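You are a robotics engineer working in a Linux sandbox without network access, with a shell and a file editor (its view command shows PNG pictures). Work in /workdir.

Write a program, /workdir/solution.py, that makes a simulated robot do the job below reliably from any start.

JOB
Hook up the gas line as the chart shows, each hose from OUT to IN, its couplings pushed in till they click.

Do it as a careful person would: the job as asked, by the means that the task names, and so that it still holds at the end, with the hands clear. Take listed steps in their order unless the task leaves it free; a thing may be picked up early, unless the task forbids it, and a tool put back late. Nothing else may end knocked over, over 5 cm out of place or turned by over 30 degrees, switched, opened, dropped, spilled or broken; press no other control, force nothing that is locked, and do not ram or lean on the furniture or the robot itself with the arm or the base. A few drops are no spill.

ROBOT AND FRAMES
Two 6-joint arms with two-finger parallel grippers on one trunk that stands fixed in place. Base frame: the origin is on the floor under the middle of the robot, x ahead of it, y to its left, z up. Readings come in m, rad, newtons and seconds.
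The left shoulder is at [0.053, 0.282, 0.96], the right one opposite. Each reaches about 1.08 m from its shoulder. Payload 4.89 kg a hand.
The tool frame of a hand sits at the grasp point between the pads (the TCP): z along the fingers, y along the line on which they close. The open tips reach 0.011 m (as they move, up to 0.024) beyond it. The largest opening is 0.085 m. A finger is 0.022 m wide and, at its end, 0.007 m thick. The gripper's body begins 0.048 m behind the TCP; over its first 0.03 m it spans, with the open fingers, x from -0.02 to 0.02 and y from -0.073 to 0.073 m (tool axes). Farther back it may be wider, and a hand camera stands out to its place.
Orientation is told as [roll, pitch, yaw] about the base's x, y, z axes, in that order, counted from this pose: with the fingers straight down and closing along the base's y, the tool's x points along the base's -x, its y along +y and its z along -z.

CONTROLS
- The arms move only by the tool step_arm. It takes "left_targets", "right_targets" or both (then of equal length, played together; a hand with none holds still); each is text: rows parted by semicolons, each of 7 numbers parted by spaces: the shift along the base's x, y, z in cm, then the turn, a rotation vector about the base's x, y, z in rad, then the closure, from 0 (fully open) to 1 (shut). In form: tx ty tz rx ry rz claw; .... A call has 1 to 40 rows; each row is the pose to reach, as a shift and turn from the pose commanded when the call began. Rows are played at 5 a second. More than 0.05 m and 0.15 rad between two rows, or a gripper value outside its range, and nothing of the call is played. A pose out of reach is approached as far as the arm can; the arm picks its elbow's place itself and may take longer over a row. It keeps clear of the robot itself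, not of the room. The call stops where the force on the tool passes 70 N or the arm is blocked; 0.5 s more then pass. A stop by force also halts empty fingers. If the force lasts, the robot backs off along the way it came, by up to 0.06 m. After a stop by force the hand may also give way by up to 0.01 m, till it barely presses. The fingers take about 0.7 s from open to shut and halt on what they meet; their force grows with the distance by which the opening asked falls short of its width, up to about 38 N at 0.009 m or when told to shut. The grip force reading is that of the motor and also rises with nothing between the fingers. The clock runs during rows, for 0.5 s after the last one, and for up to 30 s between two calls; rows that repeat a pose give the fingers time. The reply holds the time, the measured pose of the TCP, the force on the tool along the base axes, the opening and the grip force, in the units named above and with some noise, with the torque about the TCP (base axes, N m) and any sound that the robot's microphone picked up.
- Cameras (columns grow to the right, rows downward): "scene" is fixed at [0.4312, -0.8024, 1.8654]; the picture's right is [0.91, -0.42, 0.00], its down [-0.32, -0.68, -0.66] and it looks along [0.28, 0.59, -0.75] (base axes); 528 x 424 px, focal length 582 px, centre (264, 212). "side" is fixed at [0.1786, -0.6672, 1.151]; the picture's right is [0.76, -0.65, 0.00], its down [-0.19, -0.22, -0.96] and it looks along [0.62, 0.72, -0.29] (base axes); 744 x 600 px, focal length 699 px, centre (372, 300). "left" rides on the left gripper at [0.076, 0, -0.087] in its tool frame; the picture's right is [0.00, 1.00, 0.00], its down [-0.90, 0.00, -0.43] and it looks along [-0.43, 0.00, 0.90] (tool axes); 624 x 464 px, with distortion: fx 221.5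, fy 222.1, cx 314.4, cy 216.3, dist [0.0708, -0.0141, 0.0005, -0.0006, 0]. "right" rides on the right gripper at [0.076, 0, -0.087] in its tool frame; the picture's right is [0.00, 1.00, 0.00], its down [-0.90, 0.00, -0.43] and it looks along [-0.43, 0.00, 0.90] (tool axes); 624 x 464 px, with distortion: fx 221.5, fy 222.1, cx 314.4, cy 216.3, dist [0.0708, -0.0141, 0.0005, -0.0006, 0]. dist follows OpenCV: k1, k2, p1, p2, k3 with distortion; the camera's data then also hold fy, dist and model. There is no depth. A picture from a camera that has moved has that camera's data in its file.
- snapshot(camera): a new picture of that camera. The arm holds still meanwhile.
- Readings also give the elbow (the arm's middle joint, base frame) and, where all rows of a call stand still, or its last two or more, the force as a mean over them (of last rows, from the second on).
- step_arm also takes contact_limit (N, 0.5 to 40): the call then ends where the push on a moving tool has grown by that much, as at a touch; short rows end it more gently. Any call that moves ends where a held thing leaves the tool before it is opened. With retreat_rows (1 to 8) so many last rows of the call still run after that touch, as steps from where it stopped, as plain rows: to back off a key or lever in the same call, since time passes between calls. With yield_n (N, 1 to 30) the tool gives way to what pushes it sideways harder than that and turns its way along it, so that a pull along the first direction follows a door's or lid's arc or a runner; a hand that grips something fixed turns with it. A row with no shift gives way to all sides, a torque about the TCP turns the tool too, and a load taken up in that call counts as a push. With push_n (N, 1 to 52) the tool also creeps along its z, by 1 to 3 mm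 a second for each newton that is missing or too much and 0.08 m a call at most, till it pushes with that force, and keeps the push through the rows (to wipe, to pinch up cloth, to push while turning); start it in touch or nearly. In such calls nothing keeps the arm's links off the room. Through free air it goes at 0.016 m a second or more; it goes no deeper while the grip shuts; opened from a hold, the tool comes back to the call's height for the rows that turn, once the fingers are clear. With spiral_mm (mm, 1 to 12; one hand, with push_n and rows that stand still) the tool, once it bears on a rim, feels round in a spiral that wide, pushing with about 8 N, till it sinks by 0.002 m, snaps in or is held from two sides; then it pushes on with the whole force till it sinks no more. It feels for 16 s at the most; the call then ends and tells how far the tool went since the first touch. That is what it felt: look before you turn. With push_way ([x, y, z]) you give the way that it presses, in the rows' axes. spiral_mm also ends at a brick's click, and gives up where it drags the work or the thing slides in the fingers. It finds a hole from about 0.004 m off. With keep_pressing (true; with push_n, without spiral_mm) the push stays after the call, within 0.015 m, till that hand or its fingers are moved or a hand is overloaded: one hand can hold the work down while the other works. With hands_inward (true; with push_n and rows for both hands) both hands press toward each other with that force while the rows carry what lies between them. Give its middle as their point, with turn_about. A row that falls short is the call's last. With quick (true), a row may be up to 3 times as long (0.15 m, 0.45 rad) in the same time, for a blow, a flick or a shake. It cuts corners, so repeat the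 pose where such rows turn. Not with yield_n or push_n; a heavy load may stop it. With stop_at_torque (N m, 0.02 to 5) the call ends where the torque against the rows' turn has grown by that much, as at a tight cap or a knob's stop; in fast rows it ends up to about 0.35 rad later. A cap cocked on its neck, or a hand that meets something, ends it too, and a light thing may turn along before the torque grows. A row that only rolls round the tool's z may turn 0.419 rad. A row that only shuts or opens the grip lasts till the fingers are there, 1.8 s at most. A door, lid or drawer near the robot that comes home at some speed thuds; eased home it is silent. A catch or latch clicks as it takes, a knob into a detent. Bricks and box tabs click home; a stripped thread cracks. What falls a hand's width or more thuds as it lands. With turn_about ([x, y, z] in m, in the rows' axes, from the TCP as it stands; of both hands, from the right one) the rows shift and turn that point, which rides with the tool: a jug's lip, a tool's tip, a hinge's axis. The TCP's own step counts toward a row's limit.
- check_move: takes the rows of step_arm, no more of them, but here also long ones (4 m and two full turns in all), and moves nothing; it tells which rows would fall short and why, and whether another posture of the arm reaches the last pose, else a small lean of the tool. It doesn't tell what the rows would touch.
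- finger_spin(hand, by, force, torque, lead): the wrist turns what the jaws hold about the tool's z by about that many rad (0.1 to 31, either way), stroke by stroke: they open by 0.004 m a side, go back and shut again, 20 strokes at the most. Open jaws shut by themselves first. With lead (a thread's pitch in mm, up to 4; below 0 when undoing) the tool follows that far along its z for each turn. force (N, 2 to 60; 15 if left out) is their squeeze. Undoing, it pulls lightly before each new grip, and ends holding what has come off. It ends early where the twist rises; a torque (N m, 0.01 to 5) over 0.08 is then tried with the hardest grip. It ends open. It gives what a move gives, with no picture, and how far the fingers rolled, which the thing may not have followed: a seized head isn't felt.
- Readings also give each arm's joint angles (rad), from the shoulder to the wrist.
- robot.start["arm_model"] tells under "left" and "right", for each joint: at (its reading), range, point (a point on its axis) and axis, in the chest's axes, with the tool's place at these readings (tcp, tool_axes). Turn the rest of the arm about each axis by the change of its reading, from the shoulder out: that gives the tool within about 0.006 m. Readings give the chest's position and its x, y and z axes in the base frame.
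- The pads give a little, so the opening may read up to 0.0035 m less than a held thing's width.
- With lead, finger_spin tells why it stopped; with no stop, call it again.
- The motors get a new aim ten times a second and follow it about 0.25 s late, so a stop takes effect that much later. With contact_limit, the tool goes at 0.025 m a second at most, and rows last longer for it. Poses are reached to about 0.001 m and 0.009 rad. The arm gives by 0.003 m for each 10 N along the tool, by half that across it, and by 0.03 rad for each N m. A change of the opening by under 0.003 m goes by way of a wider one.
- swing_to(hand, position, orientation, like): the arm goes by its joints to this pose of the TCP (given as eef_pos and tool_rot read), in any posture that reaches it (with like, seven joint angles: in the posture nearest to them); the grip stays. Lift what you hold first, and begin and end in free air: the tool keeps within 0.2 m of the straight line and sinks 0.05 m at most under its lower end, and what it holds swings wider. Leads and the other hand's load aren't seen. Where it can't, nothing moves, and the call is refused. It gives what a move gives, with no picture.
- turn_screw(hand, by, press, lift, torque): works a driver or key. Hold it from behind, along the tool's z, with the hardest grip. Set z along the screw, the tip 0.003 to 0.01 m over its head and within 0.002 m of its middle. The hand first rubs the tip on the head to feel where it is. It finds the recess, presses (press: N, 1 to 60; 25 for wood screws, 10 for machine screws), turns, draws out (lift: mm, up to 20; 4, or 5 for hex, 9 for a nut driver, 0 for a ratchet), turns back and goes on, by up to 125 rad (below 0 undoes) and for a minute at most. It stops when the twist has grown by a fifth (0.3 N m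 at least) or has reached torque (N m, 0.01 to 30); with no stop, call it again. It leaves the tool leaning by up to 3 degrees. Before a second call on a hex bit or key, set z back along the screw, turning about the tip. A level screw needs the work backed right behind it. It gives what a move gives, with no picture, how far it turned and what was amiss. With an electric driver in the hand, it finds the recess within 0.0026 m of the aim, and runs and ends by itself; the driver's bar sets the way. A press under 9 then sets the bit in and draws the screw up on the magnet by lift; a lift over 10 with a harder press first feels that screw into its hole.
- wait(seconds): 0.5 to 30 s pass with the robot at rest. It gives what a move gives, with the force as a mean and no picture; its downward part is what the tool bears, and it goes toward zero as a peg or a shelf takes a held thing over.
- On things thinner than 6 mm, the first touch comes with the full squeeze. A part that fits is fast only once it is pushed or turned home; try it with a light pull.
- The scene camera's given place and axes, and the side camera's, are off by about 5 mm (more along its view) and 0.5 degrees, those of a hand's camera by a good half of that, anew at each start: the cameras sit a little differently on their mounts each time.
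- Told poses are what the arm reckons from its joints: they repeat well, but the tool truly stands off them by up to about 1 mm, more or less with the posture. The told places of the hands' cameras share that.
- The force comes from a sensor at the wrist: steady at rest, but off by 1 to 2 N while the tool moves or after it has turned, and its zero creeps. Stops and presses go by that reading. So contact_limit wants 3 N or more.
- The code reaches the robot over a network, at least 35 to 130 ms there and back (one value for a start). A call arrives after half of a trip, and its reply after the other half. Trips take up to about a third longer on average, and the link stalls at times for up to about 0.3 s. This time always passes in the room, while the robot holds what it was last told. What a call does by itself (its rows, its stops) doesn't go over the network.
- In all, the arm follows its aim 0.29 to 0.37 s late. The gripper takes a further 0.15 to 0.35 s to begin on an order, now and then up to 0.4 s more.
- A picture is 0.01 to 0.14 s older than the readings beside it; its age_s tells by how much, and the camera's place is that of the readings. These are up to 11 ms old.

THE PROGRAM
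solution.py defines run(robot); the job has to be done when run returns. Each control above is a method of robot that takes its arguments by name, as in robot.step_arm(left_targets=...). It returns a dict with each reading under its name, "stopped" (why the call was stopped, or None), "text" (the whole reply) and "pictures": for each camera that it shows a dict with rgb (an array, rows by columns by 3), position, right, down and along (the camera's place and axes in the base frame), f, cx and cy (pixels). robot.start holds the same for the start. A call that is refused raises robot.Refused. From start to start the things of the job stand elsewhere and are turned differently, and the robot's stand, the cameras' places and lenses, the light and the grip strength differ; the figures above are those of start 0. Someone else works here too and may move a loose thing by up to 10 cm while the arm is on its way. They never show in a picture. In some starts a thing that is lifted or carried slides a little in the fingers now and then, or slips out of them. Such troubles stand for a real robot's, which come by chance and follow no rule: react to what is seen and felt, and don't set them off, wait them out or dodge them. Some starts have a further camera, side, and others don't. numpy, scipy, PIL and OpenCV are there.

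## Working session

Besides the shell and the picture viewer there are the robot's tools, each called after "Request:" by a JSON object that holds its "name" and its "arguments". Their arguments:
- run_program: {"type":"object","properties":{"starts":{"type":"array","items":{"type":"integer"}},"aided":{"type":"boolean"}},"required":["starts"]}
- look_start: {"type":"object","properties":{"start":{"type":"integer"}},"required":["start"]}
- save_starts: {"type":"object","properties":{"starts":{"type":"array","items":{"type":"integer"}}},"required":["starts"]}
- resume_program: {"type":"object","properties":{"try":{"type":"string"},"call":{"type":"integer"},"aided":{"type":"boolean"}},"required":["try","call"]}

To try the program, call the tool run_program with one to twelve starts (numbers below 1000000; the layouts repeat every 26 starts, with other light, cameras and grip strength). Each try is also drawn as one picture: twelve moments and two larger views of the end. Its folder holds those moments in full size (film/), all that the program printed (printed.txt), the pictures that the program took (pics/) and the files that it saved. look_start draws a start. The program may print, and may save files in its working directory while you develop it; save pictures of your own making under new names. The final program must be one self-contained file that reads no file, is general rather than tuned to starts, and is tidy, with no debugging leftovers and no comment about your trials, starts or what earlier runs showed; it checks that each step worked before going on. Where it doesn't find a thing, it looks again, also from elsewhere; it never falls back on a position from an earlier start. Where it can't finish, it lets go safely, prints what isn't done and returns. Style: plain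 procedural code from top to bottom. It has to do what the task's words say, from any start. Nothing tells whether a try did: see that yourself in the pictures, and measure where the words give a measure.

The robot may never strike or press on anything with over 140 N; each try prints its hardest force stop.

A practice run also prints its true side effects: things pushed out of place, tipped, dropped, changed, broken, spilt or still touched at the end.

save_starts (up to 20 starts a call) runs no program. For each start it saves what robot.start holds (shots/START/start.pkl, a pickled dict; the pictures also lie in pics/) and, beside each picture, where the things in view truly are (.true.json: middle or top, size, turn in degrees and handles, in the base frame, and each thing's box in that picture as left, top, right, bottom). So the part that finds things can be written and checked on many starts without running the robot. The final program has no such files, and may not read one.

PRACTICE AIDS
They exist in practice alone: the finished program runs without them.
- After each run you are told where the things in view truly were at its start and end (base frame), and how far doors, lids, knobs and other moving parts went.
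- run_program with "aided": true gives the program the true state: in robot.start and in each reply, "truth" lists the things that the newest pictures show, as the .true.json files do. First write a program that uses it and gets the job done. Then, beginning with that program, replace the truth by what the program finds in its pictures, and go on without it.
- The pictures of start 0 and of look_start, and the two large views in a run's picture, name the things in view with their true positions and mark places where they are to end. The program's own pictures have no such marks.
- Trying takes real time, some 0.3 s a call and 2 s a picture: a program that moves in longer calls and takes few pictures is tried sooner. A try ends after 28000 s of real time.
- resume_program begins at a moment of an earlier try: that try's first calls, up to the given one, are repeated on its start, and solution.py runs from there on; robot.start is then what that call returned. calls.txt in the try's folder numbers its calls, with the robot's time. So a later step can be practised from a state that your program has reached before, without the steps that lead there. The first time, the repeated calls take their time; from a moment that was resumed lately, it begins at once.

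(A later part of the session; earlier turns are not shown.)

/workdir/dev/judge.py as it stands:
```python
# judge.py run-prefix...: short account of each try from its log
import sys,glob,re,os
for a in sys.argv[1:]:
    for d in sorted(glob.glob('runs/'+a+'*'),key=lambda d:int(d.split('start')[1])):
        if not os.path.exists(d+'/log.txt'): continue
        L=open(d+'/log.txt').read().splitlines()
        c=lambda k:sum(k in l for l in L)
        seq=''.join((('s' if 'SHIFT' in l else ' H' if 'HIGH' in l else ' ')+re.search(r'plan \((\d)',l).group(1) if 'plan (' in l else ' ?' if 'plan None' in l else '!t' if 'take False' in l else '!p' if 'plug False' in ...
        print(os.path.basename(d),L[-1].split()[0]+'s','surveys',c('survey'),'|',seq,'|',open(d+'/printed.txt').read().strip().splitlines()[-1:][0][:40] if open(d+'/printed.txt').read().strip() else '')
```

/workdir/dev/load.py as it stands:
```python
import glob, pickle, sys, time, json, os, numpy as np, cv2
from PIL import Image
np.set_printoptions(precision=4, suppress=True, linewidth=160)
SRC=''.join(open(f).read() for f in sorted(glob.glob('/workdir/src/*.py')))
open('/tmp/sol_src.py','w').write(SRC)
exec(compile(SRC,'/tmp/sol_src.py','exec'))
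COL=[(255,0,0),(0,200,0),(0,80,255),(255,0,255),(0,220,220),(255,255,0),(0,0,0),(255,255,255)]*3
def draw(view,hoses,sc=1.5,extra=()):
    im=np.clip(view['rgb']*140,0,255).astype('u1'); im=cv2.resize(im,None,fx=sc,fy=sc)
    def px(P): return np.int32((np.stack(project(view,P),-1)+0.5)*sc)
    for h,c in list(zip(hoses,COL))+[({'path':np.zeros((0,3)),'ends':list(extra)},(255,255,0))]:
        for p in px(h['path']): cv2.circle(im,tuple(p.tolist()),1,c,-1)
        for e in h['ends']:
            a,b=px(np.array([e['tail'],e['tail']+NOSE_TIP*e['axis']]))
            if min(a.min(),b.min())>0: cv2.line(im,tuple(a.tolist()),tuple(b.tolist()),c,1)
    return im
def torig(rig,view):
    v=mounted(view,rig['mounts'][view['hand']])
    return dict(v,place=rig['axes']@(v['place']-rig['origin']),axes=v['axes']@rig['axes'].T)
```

```bash
cd /workdir; python3 dev/judge.py 026; cut -c1-250 runs/026_start213/log.txt | grep -v -E "slide [0-3]|inbore|pushed|feel_in True|push_home True|push_n|contact_limit|seat |missed|unreach" | head -70
```

```text
026_start70 493s surveys 11 |  6 2 H4 1 7 5 s3 s3 3 0 | The gas line is hooked up as the chart s
026_start73 485s surveys 15 |  6 2 5 7(LOST)!p 7 H4 1 3 0 | The gas line is hooked up as the chart s
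026_start96 617s surveys 14 |  6 2 H4 1( slid2.1)( slid2.1) 7( slid2.2)( slid2.3) 5 s3 s3 s0 s0 0( slid2.2) s3 3 | The gas line is hooked up as the chart s
026_start99 721s surveys 26 |  6 2 5!t H4( slid3.5)( slid3.1) 1 3(LOST)!p 5!t 3 0 5!f!f( slid3.0)!f!p 7( slid2.7)( slid2.2) 5 | The gas line is hooked up as the chart s
026_start109 539s surveys 18 |  2 6 H4 s1 1 H3 0 7 5 | The gas line is hooked up as the chart s
026_start122 478s surveys 11 |  2 6( slid2.7)( slid2.4) H4( slid2.4)( slid2.4) 1 7 5 s3 s3 3 0 | The gas line is hooked up as the chart s
026_start151 572s surveys 23 |  2 6 5!t H4 1 3 0 5 7 | The gas line is hooked up as the chart s
026_start161 582s surveys 20 |  6 2 H4 s1 s1 1 H3 0 7 5 | The gas line is hooked up as the chart s
026_start187 508s surveys 16 |  6 2 H4 1 H3 0 7 5 | The gas line is hooked up as the chart s
026_start213 1214s surveys 66 |  2 6 H4 s1 s1 3 7 5 s0 1 ? ? ? s0*POP*STRUCK 1 ? ? ? s0*POP*STRUCK s0!t s4!t s4!t s4!t s4!t s4!t s0 ? ? ? s4!t | Not done: the hose from port 5 (OUT) to 
026_start239 574s surveys 20 |  2 6 H4 s1 s1 1 H3 0 7 5 | The gas line is hooked up as the chart s
026_start265 497s surveys 16 |  2 6 H4 1 H3 0 7 5 | The gas line is hooked up as the chart s
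17   ports   
17 d1 survey [] <(-236,2,8|1.6|1.0) (-140,5,8|1.6|0.9) c8 m47> <(-58,406,9|0.5|1.0) (-12,323,8|0.5|1.0) c8 m47> <(-170,102,8|-1.1|0.9) (-88,153,8|-1.0|0.9) c9 m46> <(74,-415,9|0.2|0.9) (84,-320,3|0.1|0.0) c13 m0>
26 d2 survey [] <(62,-320,9|0.1|0.8) (74,-416,8|0.1|1.0) c10 m45> <(-59,406,9|0.5|0.9) (-12,323,10|0.5|0.9) c9 m46> <(-236,2,8|1.6|0.9) (-140,5,8|1.6|0.9) c10 m45> <(-88,153,8|-1.0|0.8) (-170,102,8|-1.1|0.9) c10 m45>
26   plan (2, 'right', [-0.236, 0.002, 0.008], 1.62, 0.008, 'plug -0.02') [(5, 1.1), (7, 4.3), (2, 0.4), (6, 0.4), (1, 4.0), (4, 1.4), (0, 5.7), (3, 5.3)]
35   d3 close ([-2.5, -1.5, 0.0], 8.0, (0.0, 0.93))
82   ports 2:1.0  
82 d4 survey [2] <2 (-144,-4,8|-0.8|0.9) c13 m42> <(-12,323,9|0.5|1.0) (-58,406,8|0.5|1.0) c8 m47> <(-88,153,8|-1.0|0.8) (-170,102,8|-1.1|0.9) c9 m46> <(74,-415,9|0.2|0.9) (84,-314,3|0.2|0.0) c14 m0>
91 d5 survey [2] <2 (-144,-4,8|-0.8|0.9) c15 m40> <(62,-321,9|0.1|0.8) (75,-416,8|0.1|1.0) c10 m45> <(-58,406,9|0.5|0.9) (-12,323,9|0.5|0.9) c9 m46> <(-89,153,12|-1.0|0.7) (-170,102,8|-1.1|0.9) c12 m43>
91   plan (6, 'right', [-0.144, -0.004, 0.008], -0.76, 0.008, 'plug None') [(6, -8.0), (5, 0.0), (7, 1.2), (1, 7.3), (4, 7.1), (0, 7.7), (3, 6.4)]
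98   d6 close ([0.9, -0.4, -0.1], 8.0, (0.0, 1.05))
137   ports 2:0.8 6:0.6  
137 d7 survey [2, 6] <(-12,323,10|0.5|1.0) (-58,406,8|0.5|1.0) c7 m48> <(-170,103,8|-1.1|0.9) (-88,153,8|-1.0|0.9) c9 m46> <(74,-415,10|0.2|0.8) (81,-308,3|0.4|0.0) c14 m0>
146 d8 survey [2, 6] <(62,-321,9|0.1|0.8) (75,-416,8|0.1|1.0) c11 m44> <(-58,406,9|0.5|1.0) (-12,323,10|0.5|0.9) c9 m46> <(-170,102,8|-1.1|0.9) (-88,153,9|-1.0|0.8) c10 m45>
146   plan (4, 'left', [-0.17, 0.102, 0.008], -1.06, 0.008, 'plug HIGH 0.02') [(5, 0.0), (7, 1.8), (4, 0.0), (1, 1.1), (0, 5.1), (3, 4.7)]
154   d9 close ([0.1, -0.8, -0.1], 8.0, (0.0, 1.04))
203   ports 2:0.8 4:1.3 6:0.6  
203 d10 survey [2, 4, 6] <4 (-156,158,8|0.9|0.8) c13 m31> <(-52,256,9|0.5|0.9) (-74,296,8|1.4|0.9) c11 m26> <(74,-415,10|0.2|0.9) (82,-309,3|0.4|0.0) c13 m0> <(-150,172,8|-1.8|0.3) (-98,130,3|-1.8|0.0) c86 m0>
213 d11 survey [2, 4, 6] <4 (-156,158,8|0.9|0.8) c13 m24> <(62,-320,9|0.2|0.8) (74,-416,8|0.1|1.0) c11 m44> <(-52,255,10|0.5|0.8) (-74,296,8|1.4|0.7) c11 m44>
213   plan (1, 'left', [-0.18, 0.126, 0.003], 0.94, 0.003, 'SHIFT [-0.205, 0.076, 0.024, 0.017, 0.0]') [(1, -8.0), (5, 0.0), (7, 1.7), (0, 5.8), (3, 4.3)]
219   d12 close ([-0.6, 0.4, 0.0], 3.0, None)
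240      [] [-0.04, 0.16, 0.28, -0.001, -0.15] [-0.2, 0.0, -0.4] 0.085 ['heard: thud']
243   ports 2:0.8 4:1.1 6:0.6  
243 d13 survey [2, 4, 6] <4 (-82,173,9|0.7|0.9) c12 m43> <(-70,239,10|0.5|0.8) (-87,279,8|1.3|0.9) c10 m45> <(74,-415,10|0.2|0.9) (84,-313,13|0.3|0.0) c13 m0>
252 d14 survey [2, 4, 6] <4 (-83,172,10|0.7|0.8) c13 m42> <(62,-320,9|0.1|0.8) (74,-416,8|0.1|1.0) c10 m45> <(-70,238,10|0.5|0.8) (-87,279,8|1.4|0.8) c11 m44>
252   plan (1, 'left', [-0.204, 0.07, 0.003], 1.1, 0.003, 'SHIFT [-0.154, 0.07, 0.024, 1.099, 0.0]') [(1, -7.3), (5, 0.0), (7, 1.8), (0, 3.5), (3, 1.3)]
258   d15 close ([-0.6, 0.3, 0.0], 3.0, None)
284   ports 2:0.7 4:1.0 6:0.7  
284 d16 survey [2, 4, 6] <4 (-55,156,9|0.6|0.9) c13 m42> <(-87,279,8|1.3|0.9) (-70,239,10|0.5|0.9) c9 m46> <(74,-415,10|0.2|0.9) (82,-308,3|0.4|0.0) c13 m0>
293 d17 survey [2, 4, 6] <4 (-56,156,9|0.6|0.8) c13 m16> <(62,-321,9|0.1|0.8) (75,-416,8|0.1|1.0) c11 m44> <(-70,238,10|0.4|0.8) (-87,279,8|1.4|0.8) c10 m32>
293   plan (3, 'left', [-0.087, 0.279, 0.008], 1.35, 0.008, 'plug 0.06') [(1, -6.6), (5, 0.0), (7, 1.8), (0, 3.2), (3, 1.7)]
298   d18 close ([-0.9, 0.4, 0.0], 8.0, (0.0, 1.0))
344   ports 2:1.1 3:1.0 4:1.4 6:1.0  
344 d19 survey [2, 3, 4, 6] <3 (-163,170,8|1.0|1.0) c13 m1> <4 (-55,156,9|0.6|0.9) c12 m1> <(74,-415,10|0.2|0.9) (81,-309,5|0.4|0.0) c13 m0>
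353 d20 survey [2, 3, 4, 6] <3 (-163,169,8|1.0|0.9) c14 m2> <4 (-56,156,9|0.6|0.8) c12 m2> <(62,-321,9|0.1|0.8) (74,-416,8|0.1|1.0) c10 m45>
362 d21 survey [2, 3, 4, 6] <3 (-164,170,8|1.0|1.0) c13 m1> <4 (-55,157,8|0.6|0.8) c13 m1> <(61,-319,8|0.1|0.9) (75,-415,9|0.1|0.9) c10 m45>
362   plan (7, 'right', [0.075, -0.415, 0.009], 0.14, 0.008, 'plug 0.02') [(0, 2.0), (1, 3.4), (5, 0.0), (7, 1.7)]
368   d22 close ([-0.9, 1.3, -1.1], 8.0, (0.0, 1.04))
413   ports 2:1.3 3:1.2 4:1.4 6:0.8 7:1.1  
413 d23 survey [2, 3, 4, 6, 7] <3 (-163,169,9|1.0|1.0) c13 m1> <4 (-56,156,9|0.6|0.9) c12 m1> <7 (-163,-118,8|0.9|0.9) c13 m42>
422 d24 survey [2, 3, 4, 6, 7] <3 (-163,170,8|1.0|0.9) c14 m2> <4 (-56,156,9|0.6|0.8) c12 m2> <7 (-163,-119,8|0.9|0.8) c14 m41>
431 d25 survey [2, 3, 4, 6, 7] <3 (-163,170,8|1.0|1.0) c13 m0> <4 (-56,156,8|0.6|0.8) c13 m0> <7 (-163,-119,8|0.9|0.9) c11 m44>
431   plan (5, 'right', [-0.163, -0.119, 0.008], 0.93, 0.008, 'plug None') [(0, 2.0), (1, 3.4), (5, -8.0)]
439   d26 close ([-1.2, 0.0, 0.0], 8.0, (0.0, 1.05))
475   ports 2:0.8 3:0.6 4:1.0 5:1.1 6:1.2 7:0.7  
475 d27 survey [2, 3, 4, 5, 6, 7] <2 6 c45 m10> <3 (-163,169,8|1.0|0.9) c14 m1> <4 (-55,156,9|0.6|0.9) c13 m1>
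484 d28 survey [2, 3, 4, 5, 6, 7] <2 6 c45 m10> <3 (-163,169,8|1.0|0.9) c14 m1> <4 (-56,156,9|0.6|0.8) c13 m1>
493 d29 survey [2, 3, 4, 5, 6, 7] <2 6 c45 m10> <3 (-163,170,8|1.0|1.0) c13 m1> <4 (-56,157,8|0.6|0.8) c13 m1>
493   plan (0, 'left', [-0.163, 0.17, 0.008], 0.97, 0.008, 'SHIFT [-0.144, 0.22, 0.027, -0.0, 0.3]') [(0, 2.0), (1, 3.4)]
499   d30 close ([-1.2, -0.3, 0.0], 8.0, (0.0, 1.04))
523   ports 2:0.5 3:0.3 4:1.9 5:1.6 6:1.3 7:1.3  
523 d31 survey [2, 3, 4, 5, 6, 7] <2 6 c45 m10> <3 (-55,156,9|0.6|0.9) c10 m9> <4 (-135,223,8|1.0|0.9) c7 m9>
523   plan (1, 'left', [-0.135, 0.223, 0.008], 0.97, 0.008, 'plug None') [(0, -7.3), (1, -6.6)]
528   d32 close ([-1.0, 0.4, 0.0], 8.0, (0.0, 1.01))
566   ports 1:0.5 2:0.6 3:1.2 4:1.2 5:1.2 6:1.3 7:0.9  
566 d33 survey [1, 2, 3, 4, 5, 6, 7] <(-56,157,8|0.6|0.6) 3 c21 m34>
566   plan None [(0, -7.3)]
591   ports 1:0.5 2:1.3 3:None 3:0.5* 4:None 4:0.4* 5:1.4 6:0.7 7:1.0  
591 d34 survey [1, 2, 3, 4, 5, 6, 7] <(-55,158,8|0.6|0.5) 3 c27 m28>
591   plan None [(0, -7.3)]
600   ports 1:0.8 2:1.3 3:0.1 4:1.0 5:0.8 6:0.8 7:0.3  
600 d35 survey [1, 2, 3, 4, 5, 6, 7] <2 6 c25 m30> <(-56,157,8|0.6|0.7) 3 c16 m39>
600   plan None [(0, -7.3)]
616   ports 1:0.3 2:0.5 3:-0.8 4:None 4:0.3* 5:0.6 6:0.9 7:1.3  
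616 d36 survey [1, 2, 3, 4, 5, 6, 7] <2 6 c45 m10> <3 (-56,156,9|0.6|0.5) c47 m8>
616   plan (0, 'left', [-0.093, 0.15, 0.042], 0.01, 0.003, 'SHIFT [-0.168, 0.175, 0.024, 0.011, 0.0]') [(0, -7.3)]
623   d37 close ([0.0, -0.9, 0.0], 42.1, None)
632      [] [-0.168, 0.176, 0.085, 0.014, 0.005] [0.4, -0.3, 0.0] 0.0047 ['heard: pop']
655   ports 1:None 1:None* 1:None* 2:0.8 3:1.1 4:1.1 5:1.4 6:1.3 7:1.3  STRUCK
655 d38 survey [2, 3, 4, 5, 6, 7] <2 6 c45 m10> <3 (-55,156,9|0.6|0.9) c9 m10> <4 (-110,208,8|0.8|1.0) c7 m10>
655   plan (1, 'left', [-0.11, 0.208, 0.008], 0.84, 0.008, 'plug None') [(0, -6.6), (1, -6.6)]
```

```bash
cd /workdir; python3 dev/show.py 026_start213:8,11,14,17,20,28,31,33,last 2>/dev/null; ls runs/026_start213/d*survey* | tail -1
```

```text
runs/026_start213/d92_survey.pkl
```

View /workdir/v/a.png

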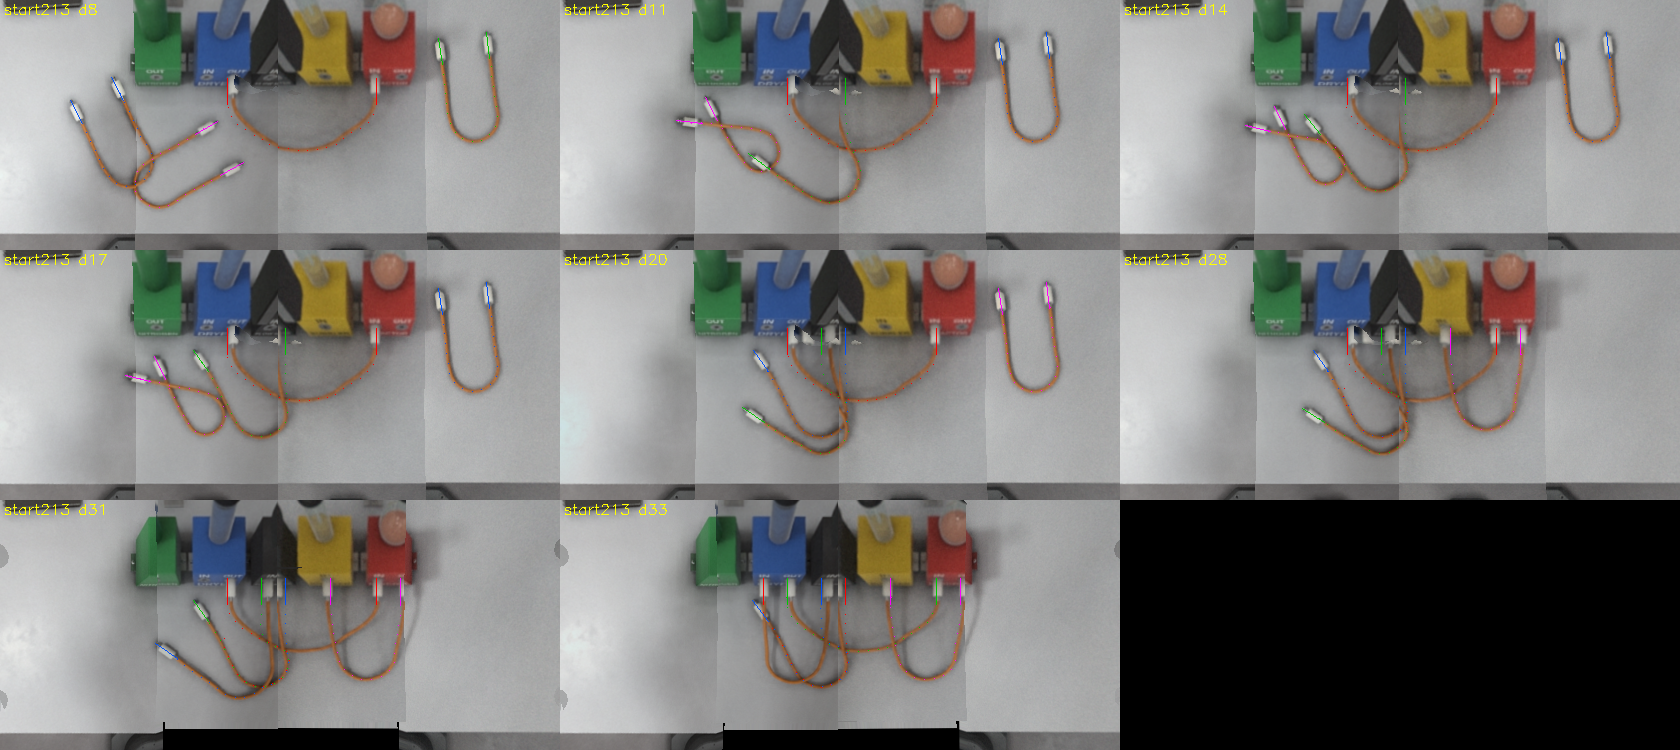

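```bash
cd /workdir; grep -h -B4 -A1 "take False" runs/026_start99/log.txt runs/026_start151/log.txt runs/023_start47/log.txt runs/023_start31/log.txt | grep -v ports | cut -c1-200 | head -50; grep -B8 -A12 -m1 "feel_in False" runs/026_start99/log.txt | cut -c1-240
```

```text
149 d8 survey [2, 6] <(-74,335,14|0.7|0.6) (-135,408,8|0.6|1.0) c7 m48> <(-158,162,8|-1.6|0.9) (-62,154,8|-1.6|0.8) c10 m45> <(106,-432,9|0.1|1.0) (119,-332,3|0.2|0.0) c12 m0>
159 d9 survey [2, 6] <(106,-432,8|0.1|1.0) (83,-340,20|0.2|0.8) c22 m33> <(-134,408,8|0.6|1.0) (-77,334,14|0.5|0.6) c12 m43> <(-73,158,48|-1.7|0.5) (-158,161,8|-1.6|0.8) c16 m39>
159   plan (5, 'right', [0.083, -0.34, 0.02], 0.19, 0.008, 'plug -0.02') [(7, 1.8), (5, 0.0), (1, 1.4), (4, 0.0), (0, 3.5), (3, 5.1)]
166   d10 close ([0.9, 2.5, 0.0], 20.2, (-0.31, 0.83))
172    take False [0.078, -0.338, 0.036, 0.102, 0.299] [-1.1, 1.0, 1.9] 0.0
--
348 d20 survey [1, 2, 4, 6] <(-69,340,9|0.7|1.0) (-134,409,8|0.6|1.0) c8 m47> <(106,-432,9|0.1|1.0) (120,-335,3|0.1|0.0) c13 m0>
357 d21 survey [1, 2, 4, 6] <(84,-340,17|0.2|0.8) (106,-432,8|0.1|1.0) c18 m37> <(-134,409,9|0.6|0.9) (-69,340,9|0.7|0.9) c7 m48>
357   plan (5, 'right', [0.084, -0.34, 0.017], 0.2, 0.008, 'plug -0.02') [(5, 0.7), (7, 1.9), (0, 2.4), (3, 0.8)]
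363   d22 close ([0.8, 1.7, 0.0], 17.4, (-0.37, 0.78))
370    take False [0.08, -0.339, 0.037, 0.144, 0.302] [-1.0, -1.1, 4.8] 0.0
375     missed {'right': [-0.0, 0.0, -0.004, -0.001, -0.009]}
--
155 d9 survey [2, 6] <(-134,408,8|0.6|1.0) (-74,333,12|0.5|0.6) c12 m43> <(-63,155,8|-1.7|0.8) (-158,162,8|-1.7|0.9) c9 m46> <(106,-430,9|0.1|1.0) (120,-337,3|0.0|0.0) c12 m0>
164 d10 survey [2, 6] <(89,-338,18|0.1|1.0) (106,-431,8|0.1|1.0) c14 m41> <(-134,409,8|0.6|1.0) (-77,334,14|0.5|0.7) c12 m43> <(-62,154,8|-1.6|0.8) (-157,162,8|-1.6|0.9) c10 m45>
164   plan (5, 'right', [0.089, -0.338, 0.018], 0.12, 0.008, 'plug -0.02') [(5, 0.0), (7, 1.8), (1, 1.4), (4, 0.0), (0, 5.6), (3, 7.1)]
171   d11 close ([1.8, 2.0, 0.0], 18.2, (-0.07, 0.98))
178    take False [0.085, -0.337, 0.038, 0.109, 0.302] [-2.9, 0.8, 7.4] 0.0
183     missed {'right': [0.001, 0.0, -0.005, 0.0, 0.0]}
--
130 d7 survey [2, 6] <(-74,334,14|0.7|0.6) (-135,408,8|0.7|1.0) c8 m47> <(-158,162,8|-1.6|0.9) (-63,154,8|-1.6|0.8) c9 m46> <(106,-430,9|0.1|0.9) (120,-329,3|0.2|0.0) c13 m0>
140 d8 survey [2, 6] <(-135,408,8|0.6|1.0) (-78,333,13|0.5|0.7) c11 m44> <(87,-340,24|0.1|1.0) (107,-431,8|0.1|1.0) c17 m38> <(-63,154,8|-1.6|0.8) (-158,162,8|-1.6|0.8) c11 m44>
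140   plan (5, 'right', [0.087, -0.34, 0.024], 0.12, 0.008, 'plug -0.02') [(5, 0.0), (7, 1.8), (1, 1.4), (4, 0.0), (0, 5.5), (3, 7.1)]
147   d9 close ([1.3, 3.4, 0.0], 23.7, (-0.05, 0.97))
153    take False [0.083, -0.337, 0.04, 0.1, 0.298] [-0.3, 0.2, -0.4] 0.0
164 d10 survey [2, 6] <(-135,408,8|0.6|1.0) (-77,332,17|0.5|0.6) c19 m36> <(-158,162,8|-1.6|0.9) (-63,155,8|-1.7|0.8) c9 m46> <(106,-431,9|0.1|0.9) (119,-329,3|0.2|0.0) c12 m0>
--
407 d24 survey [0, 1, 2, 3, 4, 6] <(106,-430,9|0.1|0.9) (119,-328,3|0.2|0.0) c12 m0>
416 d25 survey [0, 1, 2, 3, 4, 6] <(87,-340,23|0.1|1.0) (106,-431,8|0.1|1.0) c16 m39>
416   plan (5, 'right', [0.087, -0.34, 0.023], 0.13, 0.008, 'plug -0.02') [(5, 0.7), (7, 1.8)]
422   d26 close ([0.8, 3.2, 0.0], 23.1, (-0.08, 0.98))
429    take False [0.082, -0.337, 0.039, 0.11, 0.302] [-0.4, 0.1, -0.4] 0.0
440 d27 survey [0, 1, 2, 3, 4, 6] <(106,-430,10|0.1|0.9) (120,-338,3|0.1|0.0) c12 m0>
449 d28 survey [0, 1, 2, 3, 4, 6] <(89,-340,22|0.1|1.0) (106,-431,8|0.1|1.0) c15 m40>
449   plan (5, 'right', [0.089, -0.34, 0.022], 0.13, 0.008, 'plug -0.02') [(5, 1.4), (7, 1.8)]
456   d29 close ([0.6, 3.9, 0.0], 22.1, (-0.01, 0.97))
462    take False [0.083, -0.337, 0.039, 0.118, 0.298] [-0.1, 0.3, 0.8] 0.0
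473 d30 survey [0, 1, 2, 3, 4, 6] <(107,-431,9|0.1|0.9) (120,-333,3|0.1|0.0) c12 m0>
--
143 d7 survey [2, 6] <(-10,324,8|0.5|0.9) (-57,407,9|0.5|1.0) c8 m47> <(-88,153,9|-1.0|0.9) (-169,102,8|-1.1|1.0) c9 m46> <(74,-414,10|0.2|1.0) (83,-319,3|0.1|0.0) c12 m0>
152 d8 survey [2, 6] <(38,-333,49|0.2|1.0) (74,-415,8|0.1|1.0) c27 m28> <(-11,325,11|0.5|0.9) (-57,407,10|0.5|1.0) c8 m47> <(-169,103,8|-1.1|0.9) (-88,153,8|-1.0|0.8) c9 m46>
152   plan (5, 'right', [0.038, -0.333, 0.049], 0.17, 0.008, 'plug -0.02') [(5, 0.0), (7, 1.7), (4, 0.0), (1, 1.0), (3, 4.7), (0, 5.2)]
159   d9 close ([-5.2, 6.7, 0.0], 49.4, (-0.15, 0.78))
165    take False [0.027, -0.326, 0.064, 0.168, 0.303] [-0.1, 0.2, 0.1] 0.0
176 d10 survey [2, 6] <(-10,324,9|0.4|1.0) (-57,407,8|0.5|1.0) c8 m47> <(-169,103,8|-1.1|1.0) (-87,154,8|-1.0|0.9) c9 m46> <(74,-414,10|0.2|1.0) (85,-321,3|0.0|0.0) c13 m0>
510     seat [1.3, -0.4, 0.2] [-6.6, -0.4, 0.0]
521   ports 0:1.2 1:0.8 2:0.6 3:0.4 4:1.1 6:1.2  
521 d31 survey [0, 1, 2, 3, 4, 6] <(105,-432,9|0.1|1.0) (120,-336,3|0.1|0.0) c13 m0>
530 d32 survey [0, 1, 2, 3, 4, 6] <(89,-340,15|0.1|0.9) (105,-432,8|0.1|1.0) c15 m40>
530   plan (5, 'right', [0.089, -0.34, 0.015], 0.13, 0.008, 'plug -0.02') [(5, 1.4), (7, 1.8)]
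538   d33 close ([2.7, 4.4, -2.3], 12.6, (-0.25, 0.88))
558     slide 0.0
570      ['push_n', 'push_way', 'spiral_mm'] [-0.042, -0.102, 0.051, 0.011, 0.524] [-0.8, 0.5, 1.2] 0.0156 ['the right tool went since the first touch: [0.0066, -0.0016, -0.0048]', 'stopped in row 2 (right hand): sank']
570    feel_in False [-0.042, -0.102, 0.051, 0.011, 0.524] [-0.8, 0.5, 1.2] 0.0156
573     slide 1.4
591      ['push_n', 'push_way', 'spiral_mm'] [-0.04, -0.102, 0.057, 0.013, 0.526] [0.3, 0.6, 0.8] 0.0156 ['the right tool went since the first touch: [0.0052, -0.0014, 0.0064]', 'stopped in row 2 (right hand): sank']
591    feel_in False [-0.04, -0.102, 0.057, 0.013, 0.526] [0.3, 0.6, 0.8] 0.0156
593     slide 3.0
601      ['push_n', 'push_way', 'spiral_mm'] [-0.04, -0.101, 0.057, -0.002, 0.534] [-1.5, -0.4, -1.3] 0.0156 ['the right tool went since the first touch: [0.0068, -0.0012, -0.0032]', 'stopped in row 2 (right hand): sank']
601    feel_in False [-0.04, -0.101, 0.057, -0.002, 0.534] [-1.5, -0.4, -1.3] 0.0156
602    plug False [-0.051, -0.101, 0.057, -0.002, 0.536] [-0.2, -0.1, -0.3] 0.0156
611      ['contact_limit'] [-0.085, -0.337, 0.031, 0.133, 0.3] [-0.4, 0.3, 1.0] 0.0156 [" as was asked; the commanded pose now lies on the row's line, as far along as the tool got"]
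612    set_down False [-0.085, -0.336, 0.033, 0.132, 0.295] [0.2, -0.2, -0.5] 0.0156
624   ports 0:1.4 1:0.8 2:0.5 3:0.8 4:1.2 6:1.2  
624 d34 survey [0, 1, 2, 3, 4, 6] <(-75,-336,9|0.0|1.0) (-87,-371,8|0.4|1.0) c9 m46>
624   plan (7, 'right', [-0.087, -0.371, 0.008], 0.42, 0.008, 'plug 0.02') [(5, 2.1), (7, 1.6)]
```

```bash
cd /workdir; python3 - <<'EOF'
import glob,re,numpy as np
V={}
for f in glob.glob('runs/026*/log.txt'):
    for l in open(f):
        if ' ports ' in l:
            for k,v,s in re.findall(r'(\d):(-?[\d.]+)(\*?)',l): V.setdefault(s,[]).append(float(v))
for s in V: print(repr(s),len(V[s]),np.percentile(V[s],[0,1,50,95,99,100]))
S=[l for f in glob.glob('runs/026*/log.txt') for l in open(f) if ' seat ' in l]
A=np.array([[float(x) for x in re.findall(r'-?\d+\.\d+',l)] for l in S]); print(len(A),np.percentile(A,[0,5,50,95,100],axis=0))
EOF
grep -h -E "thud|CREPT" runs/026*/log.txt | cut -c1-160; grep -c "None\*" runs/026*/log.txt | tr '\n' ' '; grep -c "None" runs/026*/log.txt >/dev/null; grep -h " ports " runs/026*/log.txt | grep -c None
```

```text
'' 647 [-0.8   0.    0.9   1.57  1.8   2.1 ]
'*' 7 [0.3   0.3   0.4   0.78  0.876 0.9  ]
96 [[-0.3   -1.1   -0.4   -7.8   -7.1   -5.6  ]
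 [-0.2   -0.55  -0.3   -7.4   -3.    -0.6  ]
 [-0.1   -0.    -0.2   -4.95   0.15   0.5  ]
 [ 1.5    0.2    0.2   -2.675  3.325  2.9  ]
 [ 1.9    0.4    0.4   -0.5    4.5    3.3  ]]
248      [] [-0.041, 0.16, 0.28, -0.004, -0.148] [-0.2, -0.6, -0.4] 0.0851 ['heard: thud']
240      [] [-0.04, 0.16, 0.28, -0.001, -0.15] [-0.2, 0.0, -0.4] 0.085 ['heard: thud']
775      [] [-0.04, 0.16, 0.281, -0.002, -0.15] [-0.2, 0.0, -0.3] 0.0853 ['heard: thud']
runs/026_start109/log.txt:0 runs/026_start122/log.txt:0 runs/026_start151/log.txt:0 runs/026_start161/log.txt:0 runs/026_start187/log.txt:0 runs/026_start213/log.txt:2 runs/026_start239/log.txt:0 runs/026_start265/log.txt:0 runs/026_start70/log.txt:0 runs/026_start73/log.txt:0 runs/026_start96/log.txt:0 runs/026_start99/log.txt:0 7
```

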